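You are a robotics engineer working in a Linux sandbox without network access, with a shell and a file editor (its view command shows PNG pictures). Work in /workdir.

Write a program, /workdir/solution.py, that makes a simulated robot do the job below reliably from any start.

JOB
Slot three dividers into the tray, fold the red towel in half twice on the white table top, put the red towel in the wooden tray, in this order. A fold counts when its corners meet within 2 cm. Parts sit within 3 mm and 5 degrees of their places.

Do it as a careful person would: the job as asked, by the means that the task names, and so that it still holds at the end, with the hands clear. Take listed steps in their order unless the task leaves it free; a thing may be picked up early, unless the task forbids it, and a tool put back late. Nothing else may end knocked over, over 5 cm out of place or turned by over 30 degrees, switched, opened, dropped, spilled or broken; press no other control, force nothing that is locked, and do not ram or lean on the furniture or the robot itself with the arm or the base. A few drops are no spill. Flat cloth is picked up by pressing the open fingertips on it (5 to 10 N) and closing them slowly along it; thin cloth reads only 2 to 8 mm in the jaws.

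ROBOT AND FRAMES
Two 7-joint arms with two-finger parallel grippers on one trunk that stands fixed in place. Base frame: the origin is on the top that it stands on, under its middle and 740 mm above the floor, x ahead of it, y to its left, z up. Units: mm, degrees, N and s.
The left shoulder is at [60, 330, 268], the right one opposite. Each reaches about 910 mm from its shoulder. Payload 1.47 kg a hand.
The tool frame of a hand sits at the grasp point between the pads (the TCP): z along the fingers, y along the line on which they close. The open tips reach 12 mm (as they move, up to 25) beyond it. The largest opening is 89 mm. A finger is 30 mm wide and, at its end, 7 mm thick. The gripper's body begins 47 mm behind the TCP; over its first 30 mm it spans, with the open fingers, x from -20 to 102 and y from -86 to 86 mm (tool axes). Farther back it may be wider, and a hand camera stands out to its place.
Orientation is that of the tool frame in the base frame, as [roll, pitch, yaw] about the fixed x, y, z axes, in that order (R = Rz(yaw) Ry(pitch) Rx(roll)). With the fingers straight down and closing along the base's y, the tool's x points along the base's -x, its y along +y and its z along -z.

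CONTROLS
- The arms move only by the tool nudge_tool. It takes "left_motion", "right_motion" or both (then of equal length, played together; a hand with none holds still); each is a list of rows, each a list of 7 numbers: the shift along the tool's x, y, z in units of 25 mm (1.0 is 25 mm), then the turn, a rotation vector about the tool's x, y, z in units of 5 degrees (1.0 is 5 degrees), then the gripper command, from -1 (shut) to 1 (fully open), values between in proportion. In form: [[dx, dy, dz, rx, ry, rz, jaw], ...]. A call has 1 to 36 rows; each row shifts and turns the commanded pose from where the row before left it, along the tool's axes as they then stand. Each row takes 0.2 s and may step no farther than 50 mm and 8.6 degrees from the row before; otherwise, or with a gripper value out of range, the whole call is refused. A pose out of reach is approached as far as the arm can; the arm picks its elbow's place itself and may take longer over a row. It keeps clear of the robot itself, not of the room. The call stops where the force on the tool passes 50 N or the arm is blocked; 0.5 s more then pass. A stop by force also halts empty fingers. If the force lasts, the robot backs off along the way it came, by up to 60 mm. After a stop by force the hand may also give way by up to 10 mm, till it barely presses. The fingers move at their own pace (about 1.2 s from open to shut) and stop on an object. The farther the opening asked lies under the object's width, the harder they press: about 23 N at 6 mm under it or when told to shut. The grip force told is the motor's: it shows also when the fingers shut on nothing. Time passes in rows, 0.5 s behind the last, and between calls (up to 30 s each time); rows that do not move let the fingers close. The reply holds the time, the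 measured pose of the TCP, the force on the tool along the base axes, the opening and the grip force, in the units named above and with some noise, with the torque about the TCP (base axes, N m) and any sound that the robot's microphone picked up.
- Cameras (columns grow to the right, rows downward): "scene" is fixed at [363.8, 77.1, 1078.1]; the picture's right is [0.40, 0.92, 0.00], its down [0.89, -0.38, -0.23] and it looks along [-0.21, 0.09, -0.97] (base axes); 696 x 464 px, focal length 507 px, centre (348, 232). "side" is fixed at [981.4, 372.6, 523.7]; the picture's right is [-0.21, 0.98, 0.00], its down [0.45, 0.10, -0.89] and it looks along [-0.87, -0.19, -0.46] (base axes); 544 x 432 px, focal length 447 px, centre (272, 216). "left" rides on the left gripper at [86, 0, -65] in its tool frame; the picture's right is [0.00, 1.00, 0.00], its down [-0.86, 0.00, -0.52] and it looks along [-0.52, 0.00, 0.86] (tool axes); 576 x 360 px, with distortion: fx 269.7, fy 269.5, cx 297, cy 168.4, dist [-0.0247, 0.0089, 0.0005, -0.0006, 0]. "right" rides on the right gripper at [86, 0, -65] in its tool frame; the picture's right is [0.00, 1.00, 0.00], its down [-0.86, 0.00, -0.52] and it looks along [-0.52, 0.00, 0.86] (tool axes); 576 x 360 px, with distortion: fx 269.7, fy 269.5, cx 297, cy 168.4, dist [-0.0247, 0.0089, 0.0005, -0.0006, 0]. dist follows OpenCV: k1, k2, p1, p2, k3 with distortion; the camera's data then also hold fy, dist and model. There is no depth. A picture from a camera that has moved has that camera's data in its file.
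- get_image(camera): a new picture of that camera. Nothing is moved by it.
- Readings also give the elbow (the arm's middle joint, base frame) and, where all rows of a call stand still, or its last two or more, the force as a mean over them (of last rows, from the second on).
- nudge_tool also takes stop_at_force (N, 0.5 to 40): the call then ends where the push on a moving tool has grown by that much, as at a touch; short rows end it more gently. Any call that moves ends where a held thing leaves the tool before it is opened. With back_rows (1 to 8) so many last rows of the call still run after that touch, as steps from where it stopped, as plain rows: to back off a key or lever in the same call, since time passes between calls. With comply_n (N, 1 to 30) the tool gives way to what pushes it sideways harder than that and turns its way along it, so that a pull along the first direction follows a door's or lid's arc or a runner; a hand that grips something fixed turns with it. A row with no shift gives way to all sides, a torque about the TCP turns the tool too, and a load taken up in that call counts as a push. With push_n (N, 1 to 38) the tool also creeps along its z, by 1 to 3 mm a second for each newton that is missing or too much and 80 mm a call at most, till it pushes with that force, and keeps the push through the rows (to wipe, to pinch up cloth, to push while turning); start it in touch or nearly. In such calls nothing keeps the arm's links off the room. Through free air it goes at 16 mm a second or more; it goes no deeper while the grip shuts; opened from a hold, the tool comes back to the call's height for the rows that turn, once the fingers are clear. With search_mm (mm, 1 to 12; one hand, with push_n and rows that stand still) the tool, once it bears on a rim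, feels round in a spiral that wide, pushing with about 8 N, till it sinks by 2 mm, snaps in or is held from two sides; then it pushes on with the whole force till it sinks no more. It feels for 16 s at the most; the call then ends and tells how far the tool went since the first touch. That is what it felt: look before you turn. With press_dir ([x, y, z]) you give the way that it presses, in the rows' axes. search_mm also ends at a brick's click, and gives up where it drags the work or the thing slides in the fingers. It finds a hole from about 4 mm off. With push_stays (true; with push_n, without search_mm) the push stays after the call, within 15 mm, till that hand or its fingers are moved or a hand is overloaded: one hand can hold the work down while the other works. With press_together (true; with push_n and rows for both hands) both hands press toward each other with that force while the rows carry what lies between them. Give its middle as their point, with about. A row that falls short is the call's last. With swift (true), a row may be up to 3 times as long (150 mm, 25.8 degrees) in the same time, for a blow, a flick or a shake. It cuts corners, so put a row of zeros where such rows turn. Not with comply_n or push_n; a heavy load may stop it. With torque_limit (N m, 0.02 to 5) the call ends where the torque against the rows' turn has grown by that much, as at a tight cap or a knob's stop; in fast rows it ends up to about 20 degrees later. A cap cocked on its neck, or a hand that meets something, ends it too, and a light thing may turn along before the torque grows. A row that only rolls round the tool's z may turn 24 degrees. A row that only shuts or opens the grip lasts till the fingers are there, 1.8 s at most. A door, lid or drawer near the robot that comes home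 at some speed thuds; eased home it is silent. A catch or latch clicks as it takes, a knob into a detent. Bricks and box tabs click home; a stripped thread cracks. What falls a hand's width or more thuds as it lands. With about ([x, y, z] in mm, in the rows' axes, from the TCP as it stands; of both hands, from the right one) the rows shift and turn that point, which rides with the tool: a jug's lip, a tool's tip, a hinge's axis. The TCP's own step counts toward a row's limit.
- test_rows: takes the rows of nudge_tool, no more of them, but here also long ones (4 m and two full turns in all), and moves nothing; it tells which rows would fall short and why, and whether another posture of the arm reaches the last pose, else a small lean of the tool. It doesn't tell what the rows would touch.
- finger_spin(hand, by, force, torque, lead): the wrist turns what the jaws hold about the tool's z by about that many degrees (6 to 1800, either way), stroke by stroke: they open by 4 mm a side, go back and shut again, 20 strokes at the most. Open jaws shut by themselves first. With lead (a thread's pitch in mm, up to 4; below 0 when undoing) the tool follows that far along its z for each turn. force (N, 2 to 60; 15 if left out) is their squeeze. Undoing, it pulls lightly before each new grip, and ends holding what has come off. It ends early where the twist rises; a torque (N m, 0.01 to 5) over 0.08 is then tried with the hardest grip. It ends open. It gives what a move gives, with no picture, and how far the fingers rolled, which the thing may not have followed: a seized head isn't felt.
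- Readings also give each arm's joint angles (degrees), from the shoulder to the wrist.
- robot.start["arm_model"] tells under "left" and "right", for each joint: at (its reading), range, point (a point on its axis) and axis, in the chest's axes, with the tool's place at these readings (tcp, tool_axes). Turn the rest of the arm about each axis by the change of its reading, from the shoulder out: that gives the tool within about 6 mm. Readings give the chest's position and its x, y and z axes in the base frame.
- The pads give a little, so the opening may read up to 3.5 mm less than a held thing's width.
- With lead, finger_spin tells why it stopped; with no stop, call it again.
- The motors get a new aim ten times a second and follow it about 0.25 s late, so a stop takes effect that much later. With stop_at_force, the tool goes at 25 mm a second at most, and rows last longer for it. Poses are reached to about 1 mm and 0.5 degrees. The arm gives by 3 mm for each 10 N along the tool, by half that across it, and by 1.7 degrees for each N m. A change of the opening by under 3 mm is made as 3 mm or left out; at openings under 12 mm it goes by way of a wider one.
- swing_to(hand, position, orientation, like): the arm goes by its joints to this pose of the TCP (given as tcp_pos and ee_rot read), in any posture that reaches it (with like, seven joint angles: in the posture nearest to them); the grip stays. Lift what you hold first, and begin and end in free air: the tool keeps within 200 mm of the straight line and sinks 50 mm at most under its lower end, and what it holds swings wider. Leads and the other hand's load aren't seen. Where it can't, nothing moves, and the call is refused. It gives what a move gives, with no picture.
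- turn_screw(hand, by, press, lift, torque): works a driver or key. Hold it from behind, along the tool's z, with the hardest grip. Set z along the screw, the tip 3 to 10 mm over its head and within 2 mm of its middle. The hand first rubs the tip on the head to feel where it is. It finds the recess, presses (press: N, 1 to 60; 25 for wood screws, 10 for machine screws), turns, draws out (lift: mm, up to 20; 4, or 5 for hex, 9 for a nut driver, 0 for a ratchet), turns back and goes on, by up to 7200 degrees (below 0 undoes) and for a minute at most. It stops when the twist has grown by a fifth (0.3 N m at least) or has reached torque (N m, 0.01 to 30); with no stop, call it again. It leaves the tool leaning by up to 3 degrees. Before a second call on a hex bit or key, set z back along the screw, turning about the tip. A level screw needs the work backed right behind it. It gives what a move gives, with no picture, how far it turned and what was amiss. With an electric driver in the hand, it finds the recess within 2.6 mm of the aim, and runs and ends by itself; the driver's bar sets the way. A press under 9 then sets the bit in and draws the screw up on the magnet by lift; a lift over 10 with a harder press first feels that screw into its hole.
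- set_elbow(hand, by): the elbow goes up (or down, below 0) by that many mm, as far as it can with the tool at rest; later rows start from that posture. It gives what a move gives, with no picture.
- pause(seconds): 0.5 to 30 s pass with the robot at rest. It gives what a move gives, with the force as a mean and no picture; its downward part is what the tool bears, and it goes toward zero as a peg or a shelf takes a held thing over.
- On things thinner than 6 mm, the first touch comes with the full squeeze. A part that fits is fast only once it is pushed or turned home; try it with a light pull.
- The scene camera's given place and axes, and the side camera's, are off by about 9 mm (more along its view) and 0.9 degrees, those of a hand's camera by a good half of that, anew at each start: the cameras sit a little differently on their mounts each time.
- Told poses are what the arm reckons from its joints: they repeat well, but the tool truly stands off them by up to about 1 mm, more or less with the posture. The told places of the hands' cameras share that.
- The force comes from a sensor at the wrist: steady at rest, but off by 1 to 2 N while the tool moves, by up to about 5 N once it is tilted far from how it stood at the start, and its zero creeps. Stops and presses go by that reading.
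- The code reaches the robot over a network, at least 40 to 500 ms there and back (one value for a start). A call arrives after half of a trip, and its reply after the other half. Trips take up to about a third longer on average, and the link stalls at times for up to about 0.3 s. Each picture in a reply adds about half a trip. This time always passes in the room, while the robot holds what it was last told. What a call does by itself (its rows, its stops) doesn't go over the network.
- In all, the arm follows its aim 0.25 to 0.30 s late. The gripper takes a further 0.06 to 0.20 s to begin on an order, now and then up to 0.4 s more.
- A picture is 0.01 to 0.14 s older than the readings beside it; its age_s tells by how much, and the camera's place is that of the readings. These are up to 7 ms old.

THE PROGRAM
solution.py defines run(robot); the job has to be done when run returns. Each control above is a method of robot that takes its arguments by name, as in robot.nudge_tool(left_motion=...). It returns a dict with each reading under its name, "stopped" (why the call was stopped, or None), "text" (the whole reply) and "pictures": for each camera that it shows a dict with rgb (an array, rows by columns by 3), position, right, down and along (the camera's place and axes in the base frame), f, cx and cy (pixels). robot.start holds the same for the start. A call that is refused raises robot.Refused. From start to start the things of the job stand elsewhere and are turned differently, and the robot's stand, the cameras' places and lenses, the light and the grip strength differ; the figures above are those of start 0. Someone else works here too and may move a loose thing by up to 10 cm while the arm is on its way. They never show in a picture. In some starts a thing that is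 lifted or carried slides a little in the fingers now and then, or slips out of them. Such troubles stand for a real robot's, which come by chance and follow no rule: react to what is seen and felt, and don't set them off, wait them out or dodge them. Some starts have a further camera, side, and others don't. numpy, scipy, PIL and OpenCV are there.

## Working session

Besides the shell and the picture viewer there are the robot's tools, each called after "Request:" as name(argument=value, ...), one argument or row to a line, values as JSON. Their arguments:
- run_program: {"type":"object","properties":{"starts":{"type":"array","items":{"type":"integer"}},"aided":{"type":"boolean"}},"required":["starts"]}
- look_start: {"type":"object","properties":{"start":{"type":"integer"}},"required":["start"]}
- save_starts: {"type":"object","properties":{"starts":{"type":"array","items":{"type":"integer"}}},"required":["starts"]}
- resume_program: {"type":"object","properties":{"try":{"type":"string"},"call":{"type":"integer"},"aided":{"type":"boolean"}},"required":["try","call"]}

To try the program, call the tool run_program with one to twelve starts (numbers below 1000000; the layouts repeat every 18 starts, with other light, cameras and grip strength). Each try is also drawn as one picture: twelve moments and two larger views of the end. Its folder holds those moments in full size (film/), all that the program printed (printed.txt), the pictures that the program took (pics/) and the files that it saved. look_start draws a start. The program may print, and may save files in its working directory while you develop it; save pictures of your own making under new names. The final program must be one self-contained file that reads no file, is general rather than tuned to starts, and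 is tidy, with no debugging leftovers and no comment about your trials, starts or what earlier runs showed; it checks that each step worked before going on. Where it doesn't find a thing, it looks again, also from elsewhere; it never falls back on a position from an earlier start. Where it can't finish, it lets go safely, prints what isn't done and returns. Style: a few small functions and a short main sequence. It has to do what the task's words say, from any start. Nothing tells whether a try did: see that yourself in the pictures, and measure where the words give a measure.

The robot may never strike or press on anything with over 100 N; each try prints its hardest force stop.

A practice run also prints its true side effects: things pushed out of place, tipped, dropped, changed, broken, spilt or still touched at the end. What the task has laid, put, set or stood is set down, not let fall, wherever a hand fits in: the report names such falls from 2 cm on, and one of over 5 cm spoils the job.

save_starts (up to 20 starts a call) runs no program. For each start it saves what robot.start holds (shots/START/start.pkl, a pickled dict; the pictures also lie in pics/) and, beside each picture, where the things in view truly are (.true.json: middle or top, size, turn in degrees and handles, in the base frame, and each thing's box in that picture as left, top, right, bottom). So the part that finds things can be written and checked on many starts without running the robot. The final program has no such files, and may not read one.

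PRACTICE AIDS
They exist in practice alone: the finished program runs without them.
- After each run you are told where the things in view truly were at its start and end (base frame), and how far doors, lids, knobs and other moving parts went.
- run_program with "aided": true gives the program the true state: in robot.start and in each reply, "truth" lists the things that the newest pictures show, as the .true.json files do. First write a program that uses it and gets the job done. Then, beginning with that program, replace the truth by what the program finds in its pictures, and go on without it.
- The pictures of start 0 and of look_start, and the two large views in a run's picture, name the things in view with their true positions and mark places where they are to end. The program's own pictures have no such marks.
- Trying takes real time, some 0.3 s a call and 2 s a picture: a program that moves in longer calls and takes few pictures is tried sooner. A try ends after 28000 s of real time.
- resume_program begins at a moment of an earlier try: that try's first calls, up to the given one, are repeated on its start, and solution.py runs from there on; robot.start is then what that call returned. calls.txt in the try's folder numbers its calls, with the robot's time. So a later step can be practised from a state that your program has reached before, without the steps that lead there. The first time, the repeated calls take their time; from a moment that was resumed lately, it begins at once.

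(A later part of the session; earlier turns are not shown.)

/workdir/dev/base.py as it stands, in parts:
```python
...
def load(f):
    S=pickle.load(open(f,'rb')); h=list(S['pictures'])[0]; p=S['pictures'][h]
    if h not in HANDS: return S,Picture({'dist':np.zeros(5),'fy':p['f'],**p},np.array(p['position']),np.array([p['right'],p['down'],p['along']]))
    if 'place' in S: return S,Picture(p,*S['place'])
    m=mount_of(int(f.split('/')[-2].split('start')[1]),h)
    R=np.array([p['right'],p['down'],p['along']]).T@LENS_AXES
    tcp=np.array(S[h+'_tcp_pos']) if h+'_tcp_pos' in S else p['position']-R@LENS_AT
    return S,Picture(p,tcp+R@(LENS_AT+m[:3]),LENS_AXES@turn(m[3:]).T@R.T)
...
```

```bash
cd /workdir; cat dev/div.py dev/dv.py
```

```text
# ---------------------------------------------------------------- handling the dividers
# `side` is 1 where the tray stands on the left and -1 where it stands on the right.
CARRY = 200.    # height at which a divider clears all things, even if it hangs askew


def lookouts(rig, side):
    """Pictures from high up that cover the table between them."""
    near, far = HANDS[::side]
    for hand, x, y in ((near, 390, -40), (near, 380, 330), (near, 330, 620), (near, 520, 100), (far, 390, -330)):
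        rig.stand_clear(OTHER[hand])
        yield rig.look(hand, [x, y * side], 450)


def find_tray(rig):
    for x in (400, 330, 480):
        for hand in HANDS:
            tray = see_tray(rig.look(hand, [x, 480 * SIDE[hand]], 500))
            if tray:
                return see_tray(rig.look(hand, tray.middle + [0, 60 * SIDE[hand]], 420, 90 * SIDE[hand])) or tray
    raise Setback('the tray is not in view')


def inspect_tray(rig, tray):
    """The tray as it stands now, the dividers that are seated in it by their slots, and the picture."""
    side = int(np.sign(tray.middle[1]))
    for height in (330, 450, 330, 330):
        above = in_slot(tray, SLOTS[1]).middle + in_slot(tray, 0).axes @ [60, 0, 0]
        pic = rig.look(HANDS[::side][0], above, height, 90 * side)
        seen = see_tray(pic, tray)
        if seen and np.linalg.norm(seen.middle - tray.middle) < 25:
            return seen, {slot: in_slot(seen, slot) for slot in SLOTS if is_seated(pic, in_slot(seen, slot))}, pic
        tray = seen or find_tray(rig)
    raise Setback('the tray is not in view')


def pose_for(hold, middle, axes):
    """The tool's pose that holds a divider that way; `axes` are the divider's length, the way between the fingers and the way along them."""
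    return pose_of(hold.hand, middle + axes @ [hold.offset, 0, -20 if hold.by_edges else -25], axes @ turn([0, hold.pitch, 0]))


def best_grasp(side, divider):
    """How to take a divider, and the tool's pose for it: by its edges if it lies flat, else by its faces."""
    by_edges, found = abs(divider.axes[2, 1]) > .7, []
    hands, down = HANDS[::-side if by_edges else side], divider.axes[:, 1 if by_edges else 2]
    for (offset, pitch), hand, way in product(((30, 0), (60, 0), (80, -20)), hands, (1, -1)):
        x, z, hold = divider.axes[:, 0] * way, down * -np.sign(down[2]), Hold(hand, offset, pitch, by_edges)
        pose = pose_for(hold, divider.middle, np.c_[x, np.cross(z, x), z])
        wrist, camera = backed(pose, 180)[:2], pose[:2] + 105 * x[:2]
        own, twist = wrist - SHOULDER[hand], abs(wrap(pose[3] - bearing(wrist - SHOULDER[hand])))
        room = min(0, np.hypot(*own) - 215, 700 - np.hypot(*own), np.linalg.norm(wrist - SHOULDER[OTHER[hand]]) - 148, 2 * (145 - twist),
                   np.hypot(*wrist) - 140, max(wrist[0] - 65, wrist[1] * SIDE[hand]),
                   *[np.linalg.norm(point - post) - 105 for post in (0, *SHOULDER.values()) for point in (camera, pose[:2])])
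        found.append((hands.index(hand) + offset / 100 - pitch / 10 + twist / 1000 - room, hold, pose))
    return min(found, key=lambda grasp: grasp[0])[1:]


def find_divider(rig, side, pic, others):
    """Find a divider besides some others, and look at it from right above, and from both sides too if it doesn't stand upright."""
    near, far = HANDS[::side]
    patches = (spot_divider(pic, pic.hit([[297, 168]], 30)[0, :2], 460, others) for pic in chain([pic], lookouts(rig, side)))
    patch = next(filter(None, patches), None)
    need(patch, 'no further divider is in view')
    hand = near if np.linalg.norm(patch[0] - SHOULDER[near]) < 720 else far
    rig.stand_clear(OTHER[hand])

    def view(across):
        ahead = wrap(heading, 180) if np.linalg.norm(spot - SHOULDER[hand]) > 300 else heading_near(heading, bearing(spot - SHOULDER[hand]))
        return rig.look(hand, spot + quadrant(ahead) @ [30, across], 260, ahead, 20)

    for _ in range(3):
        spot, heading, _ = patch
        pic = view(0)
        patch = spot_divider(pic, spot, 260, others, .004) or spot_divider(pic, spot, 260, others)
        need(patch, 'a divider was lost from view')
        if np.linalg.norm(patch[0] - spot) < 12 and abs(wrap(patch[1] - heading, 180)) < 15:
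            break
    spot, heading, width = patch
    if width < 25:
        return fit_divider([pic], np.r_[spot, 29], attitude(heading), (14, 7, 3, 2), [.02, .05, 3, 9, 3, .05, .1])
    pics = [pic, view(70), view(-70)]
    fits = [fit_divider(pics, pic.hit(pic.project(np.r_[spot, 30]), z)[0], attitude(heading, 0, roll), (22, 12, 6, 3, 2), [.02] * 6 + [9])
            for z in (5, 30, 55) for roll in (-45, 0, 45, 90)]
    return max(fits, key=lambda fit: fit.share)


def backed(pose, distance):
    return np.r_[pose[:3] - distance * attitude(*pose[3:])[:, 2], pose[3:]]


def bring(rig, hand, *poses, arc=False):
    for pose in poses:
        need(rig.move({hand: pose}, 35, arc) and rig.holds(hand), 'a divider slipped or was out of reach')


def hand_over(rig, hold):
    """Pass a divider to the other hand, which takes it by its faces at the free end."""
    giver, taken = hold.hand, Hold(OTHER[hold.hand], 62, 0, False)
    rig.park(taken.hand)
    pose = pose_for(hold, np.array([310, 0, 150]), attitude(180, 0, 45 * hold.by_edges * SIDE[giver]))
    bring(rig, giver, [300, 0, CARRY, rig.pose(giver)[3], hold.pitch], pose)
    for _ in range(3):
        held = held_divider(rig.picture(giver), rig.read(giver, 'tcp_pos'), rig.axes(giver), hold)
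        log('to hand over', held.middle, angles_of(held.axes), held.share); dv(rig) #D
        x, z = -held.axes[:, 0], held.axes[:, 2] * -np.sign(held.axes[2, 2])
        pose = pose_for(taken, held.middle, np.c_[x, np.cross(z, x), z])
        rig.grip({taken.hand: 50})
        rig.swing(taken.hand, backed(pose, 80) + [40, 0, 0, 0, 0, 0])
        rig.move({taken.hand: backed(pose, 60)})
        if rig.move({taken.hand: pose}, 15, stop_at_force=8):
            rig.grip({taken.hand: 0})
        show(rig, 'handed') #D
        if rig.holds(taken.hand):
            withdraw(rig, giver, 70 if hold.by_edges else 40)
            return taken
        withdraw(rig, taken.hand, 50)
        need(rig.holds(giver), 'a divider slipped')
    raise Setback('a divider was missed by the other hand')


def withdraw(rig, hand, opening):
    """Open a hand and take it away from the other one."""
    rig.grip({hand: opening})
    rig.move({hand: backed(rig.pose(hand), 70)}, 25)
    rig.move({hand: [300, 160 * SIDE[hand], 300, rig.pose(hand)[3]]})
    rig.stand_clear(hand)


def fetch_divider(rig, side, divider):
    """Get a divider into the hand on the tray's side, upright and held by its faces."""
    hold, pose = best_grasp(side, divider)
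    hand, width, opening = (hold.hand, 47, 64) if hold.by_edges else (hold.hand, 6, 26)
    log('divider', divider.middle, divider.share, hold, pose); dv(rig) #D
    rig.stand_clear(OTHER[hand])
    rig.jaw[hand] = opening
    rig.swing(hand, backed(pose, 90))
    need(rig.move({hand: backed(pose, 40)}, 25), 'a divider is out of reach')
    rig.move({hand: backed(pose, -3 * hold.by_edges)}, 5 if hold.by_edges else 12, stop_at_force=3 if hold.by_edges else 6)
    if hold.by_edges:
        rig.move({hand: backed(rig.pose(hand), 3)})
    rig.grip({hand: 0})
    show(rig, 'gripped') #D
    if abs(rig.read(hand, 'gripper_width') - width) > 4:
        rig.grip({hand: opening})
    rig.shift(hand, CARRY, 20)
    need(rig.holds(hand), 'a divider was missed')
    while hold.by_edges or hold.pitch or SIDE[hold.hand] != side:
        hold = hand_over(rig, hold)
    return hold


def press_home(rig, hand, place):
    """Push a divider that stands proud of its slot down with the shut fingertips."""
    rig.shift(hand, 115)
    rig.grip({hand: 0})
    rig.move({hand: [*place.middle[:2], 110, bearing(place.axes[:, 0])]})
    rig.shift(hand, 74, 4, stop_at_force=15)
    show(rig, 'pressed home'); dv(rig) #D


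def insert_divider(rig, hold, tray, slot):
    """Lower the held divider into a slot; where it lands on a rim or rib, lift it, look again and try a little to the side."""
    hand, side, lever = hold.hand, SIDE[hold.hand], 0
    if rig.pose(hand)[1] * side < 200:
        bring(rig, hand, [360, 220 * side, CARRY, 10 * side], arc=True)
    for along, across in ((0, 0), (0, 0), (1.5, 0), (0, 1.7), (0, -1.7), (3, 0), (1.5, 3), (1.5, -3)):
        for _ in range(3):
            place, known = in_slot(tray, slot), tray
            rig.swing(hand, [*(place.middle[:2] + 30 * place.axes[:2, 0]), CARRY, bearing(place.axes[:, 0]), 10])
            need(rig.holds(hand), 'a divider slipped')
            pic = rig.picture(hand)
            tray = see_tray(pic, known)
            need(tray, 'the tray was lost from view')
            if np.linalg.norm(tray.middle - known.middle) < 10:
                break
        tcp, axes, place = rig.read(hand, 'tcp_pos'), rig.axes(hand), in_slot(tray, slot)
        held = held_divider(pic, tcp, axes, hold)
        log('held', axes.T @ (held.middle - tcp), Rotation.from_matrix(axes.T @ held.axes).as_rotvec(degrees=True), held.share, 'place', place.middle); dv(rig, hand) #D
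        need(held.share > .5 and (tcp - held.middle) @ held.axes[:, 2] > -41 and abs(held.axes[:, 0] @ axes[:, 2]) < .25, 'a divider slid in the fingers')
        back = place.axes @ held.axes.T
        seat = place.middle + place.axes @ [-1.2 - along * np.sign(lever), across, 0] + back @ (tcp - held.middle)
        above, below = (pose_of(hand, seat + [0, 0, z], back @ axes) for z in (44, -4))
        bring(rig, hand, above, above)
        log('above', rig.pose(hand) - above) #D
        before = rig.read(hand, 'wrist_torque')
        rig.move({hand: below}, 4, stop_at_force=10)
        lever = (rig.read(hand, 'wrist_torque') - before) @ place.axes[:, 1]
        show(rig, 'down %.1f lever %.2f' % (rig.pose(hand)[2] - seat[2], lever)) #D
        proud = (rig.pose(hand)[2] - seat[2]) * rig.holds(hand)
        if proud < 18:
            rig.grip({hand: 22})
            if proud > 2:
                press_home(rig, hand, place)
            return
        rig.move({hand: above}, 15)
    raise Setback('a divider did not go into its slot')


def set_down(rig, hand, tray):
    """Stand a held divider on the tray's free floor, or else lower it to the table's middle, and let go."""
    if SIDE[hand] * tray.middle[1] > 0 and rig.read(hand, 'gripper_width') < 10:
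        heading = heading_near(tray.heading, 0)
        pose = [*(tray.middle - 55 * unit(tray.heading) + 35 * unit(heading)), CARRY, heading]
    else:
        pose = [320, 120 * np.sign(tray.middle[1]), CARRY, -40 * SIDE[hand]]
    rig.shift(hand, CARRY)
    rig.swing(hand, pose)
    if rig.holds(hand):
        rig.shift(hand, 20, 5, stop_at_force=6)
        show(rig, 'set down') #D
        rig.grip({hand: rig.read(hand, 'gripper_width') + 20})


def slot_dividers(rig, tray):
    """Fill the tray's slots; gives the tray as it stands then. A fallen divider that is missed waits a round, as it may lean on another."""
    side, missed = int(np.sign(tray.middle[1])), []
    for _ in range(14):
        for hand in HANDS:
            if rig.pose(hand)[2] < 140:
                rig.shift(hand, 150, 20)
        rig.stand_clear(HANDS[::side][1])
        tray, seated, pic = inspect_tray(rig, tray)
        if len(seated) == len(SLOTS):
            return tray
        others, missed = [*seated.values(), *missed], []
        try:
            divider = find_divider(rig, side, pic, others)
            if abs(divider.axes[2, 2]) < .9 and len(others) < 2:
                missed = [divider]
            hold, missed = fetch_divider(rig, side, divider), []
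            insert_divider(rig, hold, tray, next(slot for slot in SLOTS if slot not in seated))
        except Setback as setback:
            log('SETBACK', setback, rig.state['t'], _C[0]) #D
            for hand in rig.holders():
                set_down(rig, hand, tray)
    raise Setback('the dividers are not all in their slots')


# ---------------------------------------------------------------- seeing the tray and the dividers
TRAY, DIVIDER = box(374, 215, 40), np.r_[box(198, 6, 40), box(190, 6, 48)]
SLOTS = (147.5, 112.5, 77.5)                          # from the tray's middle
Tray = namedtuple('Tray', 'middle heading')           # the heading leads toward the slots
Divider = namedtuple('Divider', 'middle axes share')  # axes: length, thickness and height, as of a tool that holds its faces
Hold = namedtuple('Hold', 'hand offset pitch by_edges')


def best_patch(pic, image, z, spot, reach, sizes, pull=0.):
    """Contrast, middle, heading and width of the level rectangle that stands out most; `pull` favours one through `spot`."""
    s = np.arange(-reach, reach + 1, 2.)
    plan = np.float32(np.nan_to_num(pick(image, pic.project(lifted(spot + grid(s, s), z))), nan=.3))
    found = []
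    for heading in range(-90, 90, 2):
        turned = cv2.warpAffine(plan, cv2.getRotationMatrix2D((reach / 2, reach / 2), -heading, 1), plan.shape)
        for size in sizes:
            cells = np.int32(size)[::-1] // 4 * 2 + 1
            inner, outer = (cv2.boxFilter(turned, -1, n, normalize=False) for n in (cells, cells + 10))
            contrast = inner / cells.prod() - (outer - inner) / ((cells + 10).prod() - cells.prod())
            i, j = np.unravel_index(np.argmax(contrast - pull * np.abs(s)), plan.shape)
            found.append((contrast[i, j] - pull * abs(s[j]), contrast[i, j], spot + quadrant(heading) @ s[[i, j]], heading, size[1]))
    return max(found, key=lambda patch: patch[0])[1:]


def see_tray(pic, known=None):
    """The tray in a picture, or None. Its slots lie at the end with the pale ribs, or at the same end as known."""
    spot = known.middle if known else pic.hit([[297, 168]], 40)[0, :2]
    contrast, middle, heading, _ = best_patch(pic, pic.brown, 40, spot, 380 if known else 520, [(376, 216)])
    log('tray', contrast, middle, heading) #D
    if contrast < .4:
        return None
    outline = along(outline_of(pic, TRAY, np.r_[middle, 20], turn([0, 0, heading])), 3)

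    def model(q):
        return pic.project(np.r_[q[:2], 20] + outline @ turn([0, 0, q[2]]).T)

    q, _ = fit_edges([(-cv2.blur(pic.brown, (3, 3)), model)], np.r_[middle, heading], (14, 5), .05, .1)
    q, share = fit_edges([(pic.unbrown, model)], q, (6, 3, 1.5), .05, .03)
    log('rim', np.round(q, 2).tolist(), share) #D
    if known:
        return Tray(q[:2], heading_near(q[2], known.heading))
    ribs = grid(np.arange(66, 160, 2), [-95, -92, 92, 95])
    lights = [pick(pic.colour[0], pic.project(lifted(q[:2] + ribs @ quadrant(q[2] + end).T, 38))) for end in (0, 180)]
    ripples = [np.nan_to_num(np.diff(light, axis=0)).std() for light in lights]
    log('ribs', ripples) #D
    return Tray(q[:2], q[2] + 180 * np.argmax(ripples))


def fit_divider(pics, middle, axes, reaches, prior, shine=0.):
    """Refine a divider's place on its outline; `prior` holds back its shift, its turn and how much thicker it may look.

    `shine` lets brightness count beside colour, for a dark background.
    """
    def model(pic):
        outline = along(outline_of(pic, DIVIDER, middle, axes), 3, 5)
        return lambda q: pic.project(middle + (q[:3] + outline * [1, 1 + q[6] / 6, 1] @ turn(q[3:6]).T) @ axes.T)

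    images = [-np.minimum(pic.pale, 1 if not shine else .7) - shine * pic.gray / np.percentile(pic.gray, 90) for pic in pics]
    for reach in reaches:
        q, share = fit_edges(list(zip(images, map(model, pics))), np.zeros(7), [reach], np.array(prior), .08)
        middle, axes = middle + axes @ q[:3], axes @ turn(q[3:6])
    return Divider(middle, axes, share)


def in_slot(tray, slot):
    """A divider as it sits in a slot, its length pointing away from the robot."""
    heading = heading_near(tray.heading + 90, 90 * np.sign(tray.middle[1]))
    return Divider(np.r_[tray.middle + slot * unit(tray.heading), 30], attitude(heading), 1.)


def is_seated(pic, place):
    """Whether a divider's top edge shows all along a slot, and no farther."""
    x = np.arange(-106, 107.)
    top = pick(pic.pale, pic.project(place.middle + lifted(grid(x, np.arange(-3, 4)), -24) @ place.axes.T)).max(1) > .2
    log('seated', top[np.abs(x) < 92].mean(), x[top].min(initial=0), x[top].max(initial=0)) #D
    return top[np.abs(x) < 92].mean() > .9 and top[np.abs(x) > 101].sum() < 3


def spot_divider(pic, spot, reach, seated, pull=0.):
    """Rough middle, heading and width of a divider that isn't one of the seated ones, or None."""
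    image = np.clip(pic.pale / .6, 0, 1)
    for middle, axes, _ in seated:
        cv2.fillConvexPoly(image, cv2.convexHull(np.int32(pic.project(middle + box(204, 12, 52) @ axes.T))), 0)
    contrast, *patch = best_patch(pic, image, 30, spot, reach, ((214, 7), (214, 20), (200, 34), (182, 44)), pull)
    log('spot', contrast, *patch) #D
    return patch if contrast > .35 else None


def held_divider(pic, tcp, axes, hold):
    """The divider in the fingers, from its edges and the front end that the hand's own camera sees."""
    x, axes = np.arange(10, 88, .5), axes @ turn([0, -hold.pitch, 0])
    middle, bottom = (20, 23) if hold.by_edges else (25, 49)
    strip = pick(pic.pale, pic.project(tcp + lifted(grid(x, [-1, 0, 1]), bottom) @ axes.T)).mean(1)
    end = x[np.argmax(np.cumsum(np.clip(np.nan_to_num(strip), 0, .6) - .25))]
    return fit_divider([pic], tcp + axes @ [end - 99, 0, middle], axes @ turn([90 * hold.by_edges, 0, 0]), (8, 4, 2), [.02, .1, .1, 1, .1, .1, 30], 2)
```

```bash
cd /workdir; cat dev/cam.py dev/tv.py; cat dev/ed.py; cat dev/rl.sh dev/tl.sh; cat dev/x28.py
```

```text
# ---------------------------------------------------------------- cameras
LENS_AT = np.array([86., 0., -64.5])
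LENS_AXES = np.array([[0., 1., 0.], [-.856, 0., -.517], [-.517, 0., .856]])
FINGER = np.array([[[-12.6, 43.67, -20], [-12.6, 43.67, 6]], [[-10, 43.73, 11.2], [10, 43.55, 10.92]],
                   [[16.8, 46.9, 10.5], [16.8, 48.9, 10.55]], [[17.5, 50.3, 7], [17.5, 50.3, 0]],
                   [[10, 56.8, -9], [10, 56.9, -18]]])       # outline of an open finger as its camera sees it


def turn(rotvec):
    return Rotation.from_rotvec(rotvec, degrees=True).as_matrix()


class Picture:
    def __init__(self, data, position, axes):
        self.data, self.position, self.axes = data, position, axes

    @cached_property
    def gray(self):
        return cv2.GaussianBlur(self.data['rgb'].astype(np.float32).mean(2), (0, 0), .6)

    @cached_property
    def colour(self):
        """Per pixel: log brightness, redness and yellowness, all zero on the white table."""
        L = np.log(cv2.GaussianBlur(self.data['rgb'].astype(np.float32), (0, 0), .7) + 4)
        light, red, yellow = L.mean(2), L[..., 0] - L[..., 1], L[..., 1] - L[..., 2]
        white = light > np.percentile(light, 80)
        return [c - np.median(c[white]) for c in (light, red, yellow)]

    @cached_property
    def pale(self):
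        """Per pixel: about 1 on the dividers' pale wood and 0 on all else."""
        light, red, yellow = self.colour
        return np.maximum((yellow - 1.5 * red) * np.exp(light) / .15, -.2)

    @cached_property
    def brown(self):
        light, red, _ = self.colour
        return np.float32((light < -.45) & (np.abs(cv2.blur(red, (3, 3)) - .36) < .24))

    @cached_property
    def unbrown(self):
        """Per pixel: a measure that rises from brown wood to the white table, lit or in shadow."""
        rgb = cv2.GaussianBlur(np.float32(self.data['rgb']), (0, 0), .7)
        return rgb / np.median(rgb[self.gray > np.percentile(self.gray, 80)], axis=0) @ [-1.5, 1, 1]

    def project(self, points):
        d = self.data
        Y = (points - self.position) @ self.axes.T
        x, y = (Y[..., i] / np.maximum(Y[..., 2], 1e-3) for i in (0, 1))
        k1, k2, p1, p2, _ = d['dist']
        r2 = np.minimum(x * x + y * y, 4)
        g = 1 + r2 * (k1 + r2 * k2)
        return np.stack([d['f'] * (x * g + 2 * p1 * x * y + p2 * (r2 + 2 * x * x)) + d['cx'],
                         d['fy'] * (y * g + p1 * (r2 + 2 * y * y) + 2 * p2 * x * y) + d['cy']], -1)

    def rays(self, pixels):
        d = self.data
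        K = np.array([[d['f'], 0, d['cx']], [0, d['fy'], d['cy']], [0, 0, 1]])
        flat = cv2.undistortPoints(np.array(pixels, float).reshape(-1, 1, 2), K, np.array(d['dist'], float))[:, 0]
        rays = np.c_[flat, np.ones(len(flat))] @ self.axes
        return rays / np.linalg.norm(rays, axis=1, keepdims=True)

    def hit(self, pixels, z):
        """Points at height z that these pixels show."""
        rays = self.rays(pixels)
        return self.position + rays * ((z - self.position[2]) / rays[:, 2:])


def meeting(origins, rays):
    """The point nearest to some rays, and its mean distance from them."""
    across = [np.eye(3) - np.outer(ray, ray) for ray in rays]
    point = np.linalg.solve(sum(across), sum(A @ origin for A, origin in zip(across, origins)))
    return point, np.mean([np.linalg.norm(A @ (point - origin)) for A, origin in zip(across, origins)])


def pick(image, pixels):
    """Values of an image at pixel places; NaN outside of it."""
    flat = pixels.reshape(-1, 2).T[::-1]
    return map_coordinates(image, flat, order=1, cval=np.nan).reshape(pixels.shape[:-1])


def along(segments, spacing, least=2):
    """Points on line segments, and for each a point a little farther on."""
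    points = [(a + (b - a) * s, a + (b - a) * (s + .001)) for a, b in segments
              for n in [int(np.linalg.norm(b - a) / spacing) + least] for s in (np.arange(n) + .5) / n]
    return np.array(points).transpose(1, 0, 2)


def normals(pixels, onward):
    t = onward - pixels
    return t[:, ::-1] * [1, -1] / np.linalg.norm(t, axis=1, keepdims=True)


def steepest(image, pixels, normal, reach):
    """Places near `pixels` where the image rises most steeply along `normal`, and that slope."""
    s = np.arange(-reach - .5, reach + .6, .25)
    profile = pick(image, pixels[:, None] + normal[:, None] * s[:, None])
    slope = gaussian_filter1d(np.nan_to_num(np.gradient(profile, .25, axis=1)), 2.5, axis=1)
    k, i = slope[:, 1:-1].argmax(1) + 1, np.arange(len(pixels))
    a, b, c = slope[i, k - 1], slope[i, k], slope[i, k + 1]
    offset = s[k] + .25 * np.clip((a - c) / np.minimum(2 * (a - 2 * b + c), -1e-9), -1, 1)
    return pixels + normal * offset[:, None], b * np.isfinite(profile).all(1)


def fit_edges(views, guess, reaches, prior, least):
    """Fit parameters so that model edges lie on rising edges of images; gives them and the share of edge found.

    `views` lists (image, model); model(q) gives pixels on the edges and pixels a little farther on, clockwise.
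    """
    q = np.array(guess, float)
    for reach in reaches:
        found = []
        for image, model in views:
            pixels, onward = model(q)
            normal = normals(pixels, onward)
            found.append((model, normal, *steepest(image, pixels, normal, reach)))

        def miss(p):
            return np.concatenate([((model(p)[0] - seen) * normal).sum(1) * (slope > least)
                                   for model, normal, seen, slope in found] + [(p - guess) * prior])

        fit = least_squares(miss, q, loss='cauchy', f_scale=reach / 6, diff_step=1e-5, max_nfev=30)
        q = fit.x
    slopes = np.concatenate([f[3] for f in found])
    return q, np.sum((slopes > least) & (np.abs(fit.fun[:len(slopes)]) < .8)) / max(1, np.sum(slopes != 0))


def find_mount(shots):
    """Shift and turn of a hand camera on its mount, from pictures of its own open fingers."""
    outline = along(np.r_[FINGER, FINGER[:, ::-1] * [1, -1, 1]], 1.2)

    def model(m):
        return Picture(shots[0], LENS_AT + m[:3], LENS_AXES @ turn(m[3:]).T).project(outline)

    images = [Picture(shot, None, None).gray for shot in shots]
    light, normal = np.log(np.max(images, axis=0) + 5), normals(*model(np.zeros(6)))

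    def contrast(m):
        pixels = model(m)[0]
        return np.nansum(np.minimum(pick(light, pixels + 4 * normal) - pick(light, pixels - 4 * normal), .4))

    shifts = product(range(-14, 15, 2), range(-14, 15, 2), range(-12, 13, 4))
    guess = max((np.r_[LENS_AXES.T @ shift, 0, 0, 0] for shift in shifts), key=contrast)
    return fit_edges([(image, model) for image in images], guess, (7, 4, 2.5), [0, 0, 0, .6, .6, .6], 3)


def box(*size):
    return np.array(list(product((-.5, .5), repeat=3))) * size


def outline_of(pic, corners, middle, axes):
    """The edges of a convex body that bound it in a picture, clockwise, in the body's own axes."""
    Y = (middle + corners @ axes.T - pic.position) @ pic.axes.T
    hull = cv2.convexHull((Y[:, :2] / Y[:, 2:]).astype(np.float32), returnPoints=False)[:, 0]
    return np.stack([corners[hull], corners[np.roll(hull, -1)]], 1)


# ---------------------------------------------------------------- seeing the towel
LONG, SHORT, CHECK = 430., 320., 45.
MARGINS = ((39, 29), (39, 19), (29, 19), (29, 29))    # per corner: first stripe along its long and its short edge
Corner = namedtuple('Corner', 'point inward name flaw gap')
Packet = namedtuple('Packet', 'centre heading size filled corner short flaw')


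def lifted(xy, z):
    return np.concatenate([xy, np.full(np.shape(xy)[:-1] + (1,), z)], -1)


def grid(xs, ys):
    return np.stack(np.meshgrid(xs, ys, indexing='ij'), -1).astype(float)


def redness(pic, xy, z=2.):
    _, red, yellow = pic.colour
    return pick(red - yellow * .8, pic.project(lifted(xy, z)))


def towel_outline(pic, z=2.):
    """The towel's outline at height z, a point every millimetre."""
    xy = grid(np.arange(-100, 650, 1.), np.arange(-760, 760, 1.))
    mask = (redness(pic, xy, z) > .42).astype(np.uint8)
    mask = cv2.morphologyEx(mask, cv2.MORPH_OPEN, np.ones((3, 3)))
    mask = cv2.morphologyEx(mask, cv2.MORPH_CLOSE, cv2.getStructuringElement(cv2.MORPH_ELLIPSE, (23, 23)))
    contours = [c for c in cv2.findContours(mask, cv2.RETR_EXTERNAL, cv2.CHAIN_APPROX_NONE)[0] if cv2.contourArea(c) > 900]
    need(contours, 'the towel is not in view')
    contour = max(contours, key=cv2.contourArea)[:, 0]
    points = gaussian_filter1d(xy[contour[:, 1], contour[:, 0]], 1., axis=0, mode='wrap')
    way = np.r_[0, np.cumsum(np.linalg.norm(np.diff(points, axis=0), axis=1))]
    points = np.stack([np.interp(np.arange(way[-1]), way, c) for c in points.T], 1)
    return points[::int(np.sign(cv2.contourArea(points.astype(np.float32), True)))]


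def tips(outline, arm=30):
    """The outline's sharp convex points, each with the bearing that leads inward."""
    behind, ahead = np.roll(outline, arm, 0) - outline, np.roll(outline, -arm, 0) - outline
    angle = (bearing(behind.T) - bearing(ahead.T)) % 360
    sharp = (angle == minimum_filter1d(angle, arm + 5, mode='wrap')) & (angle < 135)
    return zip(outline[sharp], (bearing(ahead.T) + angle / 2)[sharp])


def plaid(s, first):
    """Redness at distance s inside an edge whose first stripe lies at `first`."""
    return (.25 + .75 * np.clip((np.abs(wrap(s - first, CHECK)) - 5.2) / 4 + .5, 0, 1)) * np.clip(s / 3 + .5, 0, 1)


def trailing_corner(pic, middle, side):
    """Of the outline's tips that point ahead on one side of the middle, the best match of a corner; `flaw` is under 1 for a true one."""
    s, wide = np.arange(-14, 72., 2), np.arange(-52, 86., 2)
    mask = np.float32((s[:, None] + s > 30) | (np.minimum(s[:, None], s) < -2))
    kinds = [(name, np.float32(np.outer(*[plaid(s, first) for first in margins[::-side]]))) for name, margins in enumerate(MARGINS)]
    outline, found = towel_outline(pic), [Corner(None, 0, 0, np.inf, 0)]
    for tip, inward in tips(outline):
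        for angle in inward + np.arange(-26, 27, 2) if tip[0] > 280 and -15 < (tip[1] - middle) * side < 240 and unit(inward)[0] < -.4 else ():
            ways = quadrant(angle - 45).T
            patch = np.nan_to_num(redness(pic, tip + grid(wide, wide) @ ways), nan=.6)
            patch = np.float32(np.clip(patch / max(.5, np.percentile(patch[30:, 30:], 80)), 0, 1))
            power = cv2.matchTemplate(patch ** 2, mask, cv2.TM_CCORR)
            for name, pattern in kinds:
                errors = power - 2 * cv2.matchTemplate(patch, pattern * mask, cv2.TM_CCORR) + np.sum(pattern ** 2 * mask)
                error, _, at, _ = cv2.minMaxLoc(errors)
                point = tip + (2 * np.array(at[::-1]) + wide[0] - s[0]) @ ways
                found.append(Corner(point, wrap(angle), name, np.sqrt(max(error, 0) / mask.sum()) / .15,
                                    np.linalg.norm(outline - point, axis=1).min()))
    return min(found, key=lambda corner: corner.flaw)


def lies_on_top(pic, corner, side):
    """Whether a trailing corner's pattern goes on along its long edge, where it crosses the other flap."""
    long, short = np.arange(60, 170., 2), np.arange(3, 50., 2)
    pattern = np.outer(*map(plaid, (long, short), MARGINS[corner.name]))
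    patches = [redness(pic, corner.point + grid(long + shift, short) @ unit(corner.inward + angle + side * np.array([45, -45])).T)
               for angle in range(-5, 6) for shift in (-3, 0, 3)]
    log('top', min(np.nanmean((np.clip(patch / max(.5, np.nanpercentile(patch, 80)), 0, 1) - pattern) ** 2) for patch in patches) ** .5 / .15) #D
    return min(np.nanmean((np.clip(patch / max(.5, np.nanpercentile(patch, 80)), 0, 1) - pattern) ** 2) for patch in patches) < .16 ** 2


def red_mask(pic, least=.45):
    """The largest red patch of a picture, with its pale stripes filled in; `least` is the redness that counts toward its size."""
    _, red, yellow = pic.colour
    red = cv2.medianBlur(red - 1.2 * np.maximum(yellow, 0), 3)
    mask = cv2.morphologyEx(np.uint8(red > .13), cv2.MORPH_CLOSE, cv2.getStructuringElement(cv2.MORPH_ELLIPSE, (11, 11)))
    labels = cv2.connectedComponents(mask)[1]
    sizes = np.bincount(labels[red > least], minlength=1)
    sizes[0] = 200
    return (labels == sizes.argmax()) & (mask > 0)


def hanging_tips(pic):
    """Rays to the lowest points of the towel, lowest first, in a picture that is upside down."""
    mask = red_mask(pic)
    rows = gaussian_filter1d(np.where(mask.any(0), mask.argmax(0), 360.), .7) + 1e-6 * np.arange(mask.shape[1])
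    columns = np.flatnonzero((rows == minimum_filter1d(rows, 25)) & mask.any(0))
    pixels = sorted(((u, mask[:, u].argmax()) for u in columns), key=lambda pixel: pixel[1])[:4]
    return pic.rays(pixels) if pixels else []


def lowest_tip(pics, axis):
    """The lowest tip of a towel that hangs about an upright axis, and how wide it looks in each picture; or None."""
    points = [meeting([pic.position for pic in pics], rays) for rays in product(*map(hanging_tips, pics))]
    points = [(tip[2] + 5 * miss, tip) for tip, miss in points if miss < 12 and np.linalg.norm(tip[:2] - axis) < 140]
    if not points:
        return None
    tip = min(points, key=lambda point: point[0])[1]
    across = np.arange(-45, 46.)[:, None]
    return tip, [np.nansum(pick(np.float32(red_mask(pic)), pic.project(tip + [0, 0, 25] + across * pic.axes[0]))) for pic in pics]


def stripe_place(profile, s):
    """Where a profile of redness, sampled at the places s, has its pale stripes; and how clear they are."""
    wave = np.mean((np.mean(profile) - profile) * np.exp(2j * np.pi * s / CHECK)) / np.mean(profile)
    return np.angle(wave) / 2 / np.pi * CHECK, abs(wave)


def stripe_ends(pic, outline, point):
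    """For each hand, where the cross stripe nearest to a point comes within 20 mm of the towel's long edge on that side."""
    def centred(at):
        s = np.arange(-CHECK, CHECK)
        place, clear = stripe_place(redness(pic, at + grid(s, np.arange(-15, 16, 3))).mean(1), s)
        log('stripe', at, place, clear) #D
        need(clear > .08, 'the towel did not lie flat')
        return at + [place, 0]

    ends = dict.fromkeys(HANDS, centred(point))
    for hand, _ in product(HANDS, range(9)):
        room = cv2.pointPolygonTest(np.float32(outline), ends[hand], True) - 20
        ends[hand] = centred(ends[hand] + [0, SIDE[hand] * min(room, 25)])
    return ends


def outer_corner(outline, ways):
    """Where the outline's outermost edges toward two ways (columns) meet."""
    way = outline @ ways
    tip = way[way.sum(1).argmax()]
    return ways @ np.percentile(way[np.linalg.norm(way - tip, axis=1) < 35], 85, axis=0)


def rectangle(outline):
    """Middle, heading and size of the smallest rectangle round an outline, and the share of it that is filled."""
    heading = wrap(cv2.minAreaRect(np.float32(outline))[2], 90)
    low, high = np.percentile(outline @ quadrant(heading), [8, 92], axis=0)
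    return quadrant(heading) @ (low + high) / 2, heading, high - low, cv2.contourArea(np.float32(outline)) / np.prod(high - low)


def corner_stack(pic, ways, name, z):
    """The folded towel's outer corner toward two ways (columns), how far short of it corner `name` lies on top, and its flaw there."""
    way = towel_outline(pic, z) @ ways
    tip = way[way.sum(1).argmax()]
    edges = way[np.linalg.norm(way - tip, axis=1) < 35].max(0)
    s, wide = np.arange(3, 76., 1.5), np.arange(-6, 100., 1.5)
    pattern, found = np.float32(np.outer(*[plaid(s, first) for first in MARGINS[name]])), []
    for angle in range(-10, 11, 2):
        patch = np.nan_to_num(redness(pic, (edges - grid(wide, wide) @ quadrant(angle).T) @ ways.T, z))
        patch = np.float32(np.clip(patch / max(.4, np.percentile(patch, 70)), 0, 1))
        error, _, at, _ = cv2.minMaxLoc(cv2.matchTemplate(patch, pattern, cv2.TM_SQDIFF))
        found.append((quadrant(angle) @ (1.5 * np.array(at[::-1]) + wide[0] - s[0]), np.sqrt(max(error, 0) / pattern.size) / .2))
    return ways @ edges, *min(found, key=lambda match: match[1])
class Ed:
    def __init__(s,n): s.f=f'/workdir/dev/{n}.py'; s.s=open(s.f).read()
    def rep(s,a,b):
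        assert s.s.count(a)==1,(s.s.count(a),a); s.s=s.s.replace(a,b)
    def between(s,a,b,new):
        i=s.s.index(a); j=s.s.index(b,i) if b else len(s.s); s.s=s.s[:i]+new+s.s[j:]
    def save(s): open(s.f,'w').write(s.s)
#!/bin/bash
for d in /workdir/runs/$1; do echo == $(basename $d); sed -e 's/array//g; s/F\[[^]]*\]//g; s/  */ /g; s/\([0-9]\.[0-9][0-9]\)[0-9]*/\1/g; s/, /,/g; s/| r .*//' $d/log.txt | cut -c1-150; done
#!/bin/bash
# towel log
for d in /workdir/runs/$1; do echo == $(basename $d); sed -n '/^DIVIDERS\|^ATTEMPT\|^RESUMED/,$p' $d/log.txt | grep -vE "takelowest|^stripe|S air|S pinched|${2:-zzzz}" | sed -e 's/array//g; s/F\[[^]]*\]//g; s/  */ /g; s/\([0-9]\.[0-9][0-9]\)[0-9]*/\1/g; s/, /,/g' | sed "s, t [0-9.]* call, c,; s,| [lr] \[ *320.-*480.400[^w]*w[0-9.]*,," | cut -c1-${3:-150}; done
@guarded
def run(robot):
    rig = resumed(robot); side = 1
    n = variant()
    d = [[4, 0], [-4, 6], [0, -8], [7, 8], [-8, -4], [2, 14]][n % 6]
    packet = Packet(np.array([305.3, 135.4]) + d, -3.11, np.array([209.5, 161.5]), 1, None, None, 0)
    tray = Tray(np.array([222.42, 549.92]), 180.26)
    try:
        packet = stow_towel(rig, tray, packet, 0)
        log('NEAT', [s for s in (1, 1.3, 1.6, 2, 3, 99) if is_neat(packet, s)][0])
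    except Setback as e:
        log('SETBACK', e); truth(rig, 'setback')
```

```bash
cd /workdir; for s in 20 22 27 28 30 32 33 34 35; do echo == $s; sed -n '/^names/,/^FOLDED/p' runs/127_start$s/log.txt | grep -vE "^stripe|NEAT" | sed -e 's/array//g; s/F\[[^]]*\]//g; s/  */ /g; s/\([0-9]\.[0-9]\)[0-9]*/\1/g; s/, /,/g' | grep -E "names|firstfold|^ends|S pinched|double|secondfold|^rect" | cut -c1-170 | head -9; done; grep -h "own_corners" -m1 -A0 shots/20/pics/*scene*.true.json | head -3; python - <<'E'
import json,glob
for f in glob.glob('/workdir/shots/20/pics/*scene*true.json'):
    d=json.load(open(f))
    for t in (d if isinstance(d,list) else d.get('things',d)):
        if 'towel' in str(t.get('name','')): print(json.dumps(t)[:900])
E
```

```text
== 20
names {'right': 1,'left': 0} 289
 T #45 firstfold t 545.0 call 305 ([[226,1,12],[188,-316,10],[530,-342,6],[553,-18,1]],0.8,16.0,'spread',471)
ends {'left': ([342.8,-27. ]),'right': ([ 322.1,-299. ])} -4.3 317.8
 S pinched t 569.9 call 315 | l [338 -27 43 85 1 0] w2.3 | r [ 318 -299 45 -94 0 0] w2.3 
 T #46 double t 582.2 call 323 ([[515,9,29],[502,-312,26],[537,-312,27],[515,10,24]],0.0,242.0,'spread',322)
 T #47 secondfold t 600.4 call 332 ([[406,-1,1],[393,-324,6],[403,-325,8],[420,-1,1]],0.5,20.0,'spread',324)
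rect [ 307.9 -156.2] -2.9 [209.4 322.4] 0.9
 S pinched t 621.4 call 341 | l [377 -39 44 0 -11 0] w4.4 | r [220 -28 44 180 0 0] w11.5 
 T #48 secondfold t 623.1 call 343 ([[391,-9,68],[414,-275,8],[428,-269,7],[399,0,84]],0.4,97.0,'spread',285)
== 22
names {'left': 2,'right': 3} 218
 T #39 firstfold t 407.8 call 234 ([[481,-317,1],[481,5,1],[208,12,2],[126,-281,1]],0.8,24.0,'spread',455)
ends {'left': ([333.2,-18. ]),'right': ([ 331.5,-289. ])} -0.3 316.0
 S pinched t 445.9 call 244 | l [337 -18 44 90 0 0] w2.7 | r [ 336 -289 45 -90 0 0] w2.4 
 T #40 double t 459.4 call 252 ([[515,-315,27],[510,8,26],[509,12,24],[511,-309,24]],0.0,243.0,'spread',327)
 T #41 secondfold t 476.5 call 261 ([[409,-321,2],[411,4,14],[383,4,6],[407,-314,1]],0.5,22.0,'spread',326)
rect [ 303.8 -153. ] -1.3 [217.4 323.5] 0.9
 S pinched t 494.5 call 270 | l [371 -27 44 0 -10 0] w5.9 | r [ 207 -26 45 -180 0 0] w6.8 
 T #42 secondfold t 495.9 call 272 ([[427,-273,2],[412,-1,84],[403,-11,66],[419,-275,1]],0.4,97.0,'spread',286)
== 27
names {'left': 3,'right': 2} 283
 T #43 firstfold t 544.0 call 299 ([[457,338,-82],[442,19,-101],[144,15,5],[181,312,4]],0.7,27.0,'spread',458)
ends {'left': ([318.6,292. ]),'right': ([337.9,21. ])} 4.0 316.7
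 S pinched t 572.0 call 309 | l [322 292 45 94 0 0] w2.9 | r [342 21 44 -86 0 0] w2.3 
 T #44 double t 583.9 call 316 ([[530,316,24],[520,-8,26],[516,-5,28],[499,312,24]],0.0,242.0,'spread',324)
 T #45 secondfold t 602.6 call 325 ([[410,319,9],[413,-5,4],[410,-4,1],[410,318,1]],0.5,10.0,'spread',324)
rect [306.5 152.6] 0.6 [212.7 322.1] 0.9
 S pinched t 622.2 call 334 | l [ 210 28 44 -180 1 0] w7.2 | r [373 33 44 0 -10 0] w4.3 
 T #46 secondfold t 623.9 call 336 ([[429,269,7],[401,-1,83],[403,8,70],[428,269,1]],0.4,94.0,'spread',283)
== 28
names {'left': 3,'right': 2} 224
 T #35 firstfold t 440.4 call 239 ([[476,335,-79],[450,22,-107],[229,-6,3],[205,310,3]],0.6,13.0,'spread',428)
ends {'left': ([317.3,296. ]),'right': ([339.5,24. ])} 4.6 317.9
 S pinched t 471.6 call 249 | l [322 297 44 95 0 0] w2.3 | r [344 24 44 -85 0 0] w2.3 
 T #36 double t 483.5 call 257 ([[543,308,26],[529,-7,24],[521,-9,29],[498,308,28]],0.0,242.0,'spread',317)
 T #37 secondfold t 501.5 call 266 ([[395,325,5],[413,2,11],[408,0,1],[394,323,1]],0.5,11.0,'spread',325)
rect [300. 154.5] 3.3 [212.9 322.6] 0.9
 S pinched t 522.4 call 275 | l [212 25 43 180 0 0] w6.8 | r [373 37 45 0 -10 0] w4.3 
 T #38 secondfold t 524.1 call 277 ([[423,269,6],[397,-4,84],[400,8,70],[417,272,1]],0.4,96.0,'spread',288)
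== 30
names {'right': 1,'left': 0} 246
 T #43 firstfold t 485.6 call 261 ([[247,0,6],[213,-298,2],[492,-364,2],[539,-43,1]],0.8,19.0,'spread',438)
ends {'left': ([330.4,-32.8]),'right': ([ 289.3,-301.4])} -8.6 316.6
 S pinched t 520.1 call 271 | l [327 -32 43 82 0 0] w2.5 | r [ 285 -301 46 -99 0 0] w2.5 
 T #44 double t 532.1 call 279 ([[505,9,28],[494,-305,30],[506,-312,24],[508,5,30]],0.0,242.0,'spread',321)
 T #45 secondfold t 550.0 call 288 ([[405,0,1],[393,-323,1],[404,-326,1],[419,-3,1]],0.5,19.0,'spread',326)
rect [ 308.6 -157.3] -2.4 [208.5 322.2] 0.9
 S pinched t 570.4 call 297 | l [377 -39 44 0 -10 0] w4.7 | r [220 -30 44 180 0 0] w12.4 
 T #46 secondfold t 572.0 call 299 ([[391,-8,70],[416,-274,2],[439,-262,3],[397,1,86]],0.4,100.0,'spread',288)
== 32
names {'left': 2,'right': 3} 261
 T #45 firstfold t 545.7 call 276 ([[537,-294,1],[488,-5,5],[119,1,1],[163,-304,1]],0.8,32.0,'spread',511)
ends {'left': ([335.3,-20. ]),'right': ([ 333.2,-290. ])} -0.4 315.0
 S pinched t 567.5 call 286 | l [339 -20 43 89 0 0] w2.9 | r [ 337 -290 44 -90 0 0] w2.3 
 T #46 double t 578.9 call 293 ([[516,-314,25],[513,4,33],[510,9,24],[520,-303,35]],0.0,243.0,'spread',323)
 T #47 secondfold t 597.4 call 302 ([[397,-326,5],[407,-7,3],[414,-1,1],[385,-311,10]],0.5,20.0,'spread',325)
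rect [ 303.5 -155.2] -2.8 [217.2 320.3] 0.9
 S pinched t 618.5 call 311 | l [377 -37 45 0 -10 0] w4.0 | r [210 -28 44 180 0 0] w11.2 
 T #48 secondfold t 620.2 call 313 ([[428,-270,1],[396,-8,84],[396,7,64],[405,-261,5]],0.4,96.0,'spread',285)
== 33
names {'left': 2,'right': 3} 193
 T #36 firstfold t 368.4 call 209 ([[492,-315,1],[556,-2,1],[200,12,2],[132,-285,1]],0.8,27.0,'spread',509)
ends {'left': ([335.2,-20. ]),'right': ([ 335.1,-287. ])} -0.0 312.0
 S pinched t 394.0 call 219 | l [339 -20 44 90 0 0] w2.5 | r [ 339 -287 45 -90 0 0] w2.5 
 T #37 double t 405.9 call 226 ([[519,-315,28],[521,9,24],[507,14,25],[514,-311,25]],0.0,243.0,'spread',329)
 T #38 secondfold t 423.9 call 235 ([[401,-325,2],[421,-1,1],[411,5,1],[398,-321,1]],0.5,19.0,'spread',330)
rect [ 304.1 -155.2] -2.7 [216.1 321.7] 0.9
 S pinched t 444.9 call 244 | l [377 -36 44 0 -10 0] w4.0 | r [212 -27 44 180 0 0] w12.7 
 T #39 secondfold t 446.6 call 246 ([[417,-282,3],[407,1,81],[404,-9,71],[412,-280,1]],0.4,95.0,'spread',293)
== 34
names {'left': 2,'right': 3} 194
 T #33 firstfold t 437.0 call 210 ([[469,-280,1],[501,1,1],[217,5,3],[125,-298,1]],0.8,32.0,'spread',480)
ends {'left': ([332.3,-17. ]),'right': ([ 330.,-289.])} -0.5 317.0
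 S pinched t 468.1 call 220 | l [336 -18 43 89 0 0] w2.9 | r [ 334 -289 44 -90 0 0] w2.4 
 T #34 double t 484.1 call 228 ([[518,-312,27],[516,11,26],[514,10,25],[509,-311,25]],0.0,243.0,'spread',323)
 T #35 secondfold t 504.2 call 237 ([[401,-324,2],[419,1,1],[408,1,1],[396,-321,1]],0.5,19.0,'spread',325)
rect [ 303.3 -155.1] -2.4 [218.4 323.3] 0.9
 S pinched t 527.5 call 246 | l [378 -36 44 0 -10 0] w4.8 | r [ 209 -26 44 -180 0 0] w12.0 
 T #36 secondfold t 529.4 call 248 ([[432,-269,1],[413,1,80],[402,-8,66],[415,-278,1]],0.4,95.0,'spread',289)
== 35
names {'right': 0,'left': 1} 276
 T #48 firstfold t 604.5 call 292 ([[123,0,1],[131,317,2],[441,321,-108],[449,1,-108]],0.7,13.0,'spread',464)
ends {'left': ([347.1,294. ]),'right': ([346.5,21. ])} -0.1 318.0
 S pinched t 639.2 call 302 | l [344 294 45 90 0 0] w2.3 | r [342 21 44 -90 0 0] w2.8 
 T #49 double t 652.2 call 309 ([[505,-8,25],[511,311,29],[522,315,24],[515,-8,25]],0.0,243.0,'spread',323)
 T #50 secondfold t 672.6 call 318 ([[416,0,1],[397,323,1],[400,327,2],[417,3,5]],0.5,8.0,'spread',327)
rect [304.3 155.6] 3.2 [207.1 321.7] 0.9
 S pinched t 695.9 call 327 | l [ 219 27 43 -180 0 0] w6.9 | r [373 38 43 0 -10 0] w6.4 
 T #51 secondfold t 697.8 call 329 ([[399,7,73],[409,278,1],[412,282,2],[394,1,88]],0.4,98.0,'spread',294)grep: shots/20/pics/*scene*.true.json: No such file or directory
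```

```bash
cd /workdir/runs; for d in $(ls -d *_start* | sort -n); do s=${d##*start}; m=$((s%18)); case $m in 0|3|8|9|10|13|17) continue;; esac; l=$(grep -m1 -E " double t " $d/log.txt 2>/dev/null | sed -e 's/  */ /g' | cut -c1-130); [ -n "$l" ] && echo "$d $(head -c 40 $d/calls.txt | head -1) | $l"; done | tail -60
```

```text
053_start11 1 4.6 s swing_to |  T #42 double t 396.2 call 201 ([[537, -343, 84], [531, -27, 29], [494, 28, 30], [464, -270, 1]], 0.11, 242.0)
053_start12 1 4.6 s swing_to |  T #21 double t 276.1 call 126 ([[495, -78, 5], [489, -324, 64], [493, -246, 2], [470, 2, 137]], 0.15, 240.0)
084_start12 1 4.7 s swing_to |  T #35 double t 448.4 call 202 ([[518, 14, 27], [511, -301, 30], [517, -314, 24], [516, 5, 26]], 0.05, 242.0, 'spread', 328)
108_start1 1 4.3 s swing_to |  T #56 double t 634.5 call 342 ([[499, 12, 28], [507, -309, 24], [518, -314, 22], [517, 6, 23]], 0.05, 241.0, 'spread', 326)
108_start16 1 4.3 s swing_to |  T #67 double t 662.3 call 322 ([[528, -315, 25], [528, 6, 24], [511, 11, 24], [515, -311, 23]], 0.05, 241.0, 'spread', 326)
108_start2 1 4.3 s swing_to |  T #65 double t 581.3 call 310 ([[546, -307, 28], [510, -13, 38], [505, 12, 24], [518, -310, 25]], 0.07, 242.0, 'spread', 322)
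108_start5 1 4.4 s swing_to |  T #56 double t 573.7 call 279 ([[521, -315, 25], [509, 4, 40], [505, 12, 25], [522, -300, 33]], 0.05, 242.0, 'spread', 327)
111_start11 1 4.6 s swing_to |  T #31 double t 452.4 call 208 ([[515, -316, 26], [519, 7, 24], [518, 11, 23], [511, -311, 24]], 0.05, 243.0, 'spread', 327)
111_start14 1 4.2 s swing_to |  T #42 double t 524.7 call 277 ([[528, -313, 25], [512, 8, 26], [504, 10, 27], [520, -303, 33]], 0.06, 243.0, 'spread', 323)
111_start2 1 4.3 s swing_to |  T #41 double t 518.4 call 273 ([[532, -312, 26], [518, 8, 24], [513, 12, 23], [516, -310, 24]], 0.05, 242.0, 'spread', 324)
111_start6 1 4.5 s swing_to |  T #40 double t 496.6 call 239 ([[516, -315, 27], [533, -4, 37], [513, 11, 23], [515, -313, 24]], 0.06, 242.0, 'spread', 326)
127_start20 1 4.3 s swing_to |  T #46 double t 582.2 call 323 ([[515, 9, 29], [502, -312, 26], [537, -312, 27], [515, 10, 24]], 0.06, 242.0, 'spread', 322)
127_start22 1 4.2 s swing_to |  T #40 double t 459.4 call 252 ([[515, -315, 27], [510, 8, 26], [509, 12, 24], [511, -309, 24]], 0.05, 243.0, 'spread', 327)
127_start30 1 4.7 s swing_to |  T #44 double t 532.1 call 279 ([[505, 9, 28], [494, -305, 30], [506, -312, 24], [508, 5, 30]], 0.05, 242.0, 'spread', 321)
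127_start32 1 4.3 s swing_to |  T #46 double t 578.9 call 293 ([[516, -314, 25], [513, 4, 33], [510, 9, 24], [520, -303, 35]], 0.06, 243.0, 'spread', 323)
127_start33 1 4.2 s swing_to |  T #37 double t 405.9 call 226 ([[519, -315, 28], [521, 9, 24], [507, 14, 25], [514, -311, 25]], 0.05, 243.0, 'spread', 329)
127_start34 1 4.5 s swing_to |  T #34 double t 484.1 call 228 ([[518, -312, 27], [516, 11, 26], [514, 10, 25], [509, -311, 25]], 0.05, 243.0, 'spread', 323)
```

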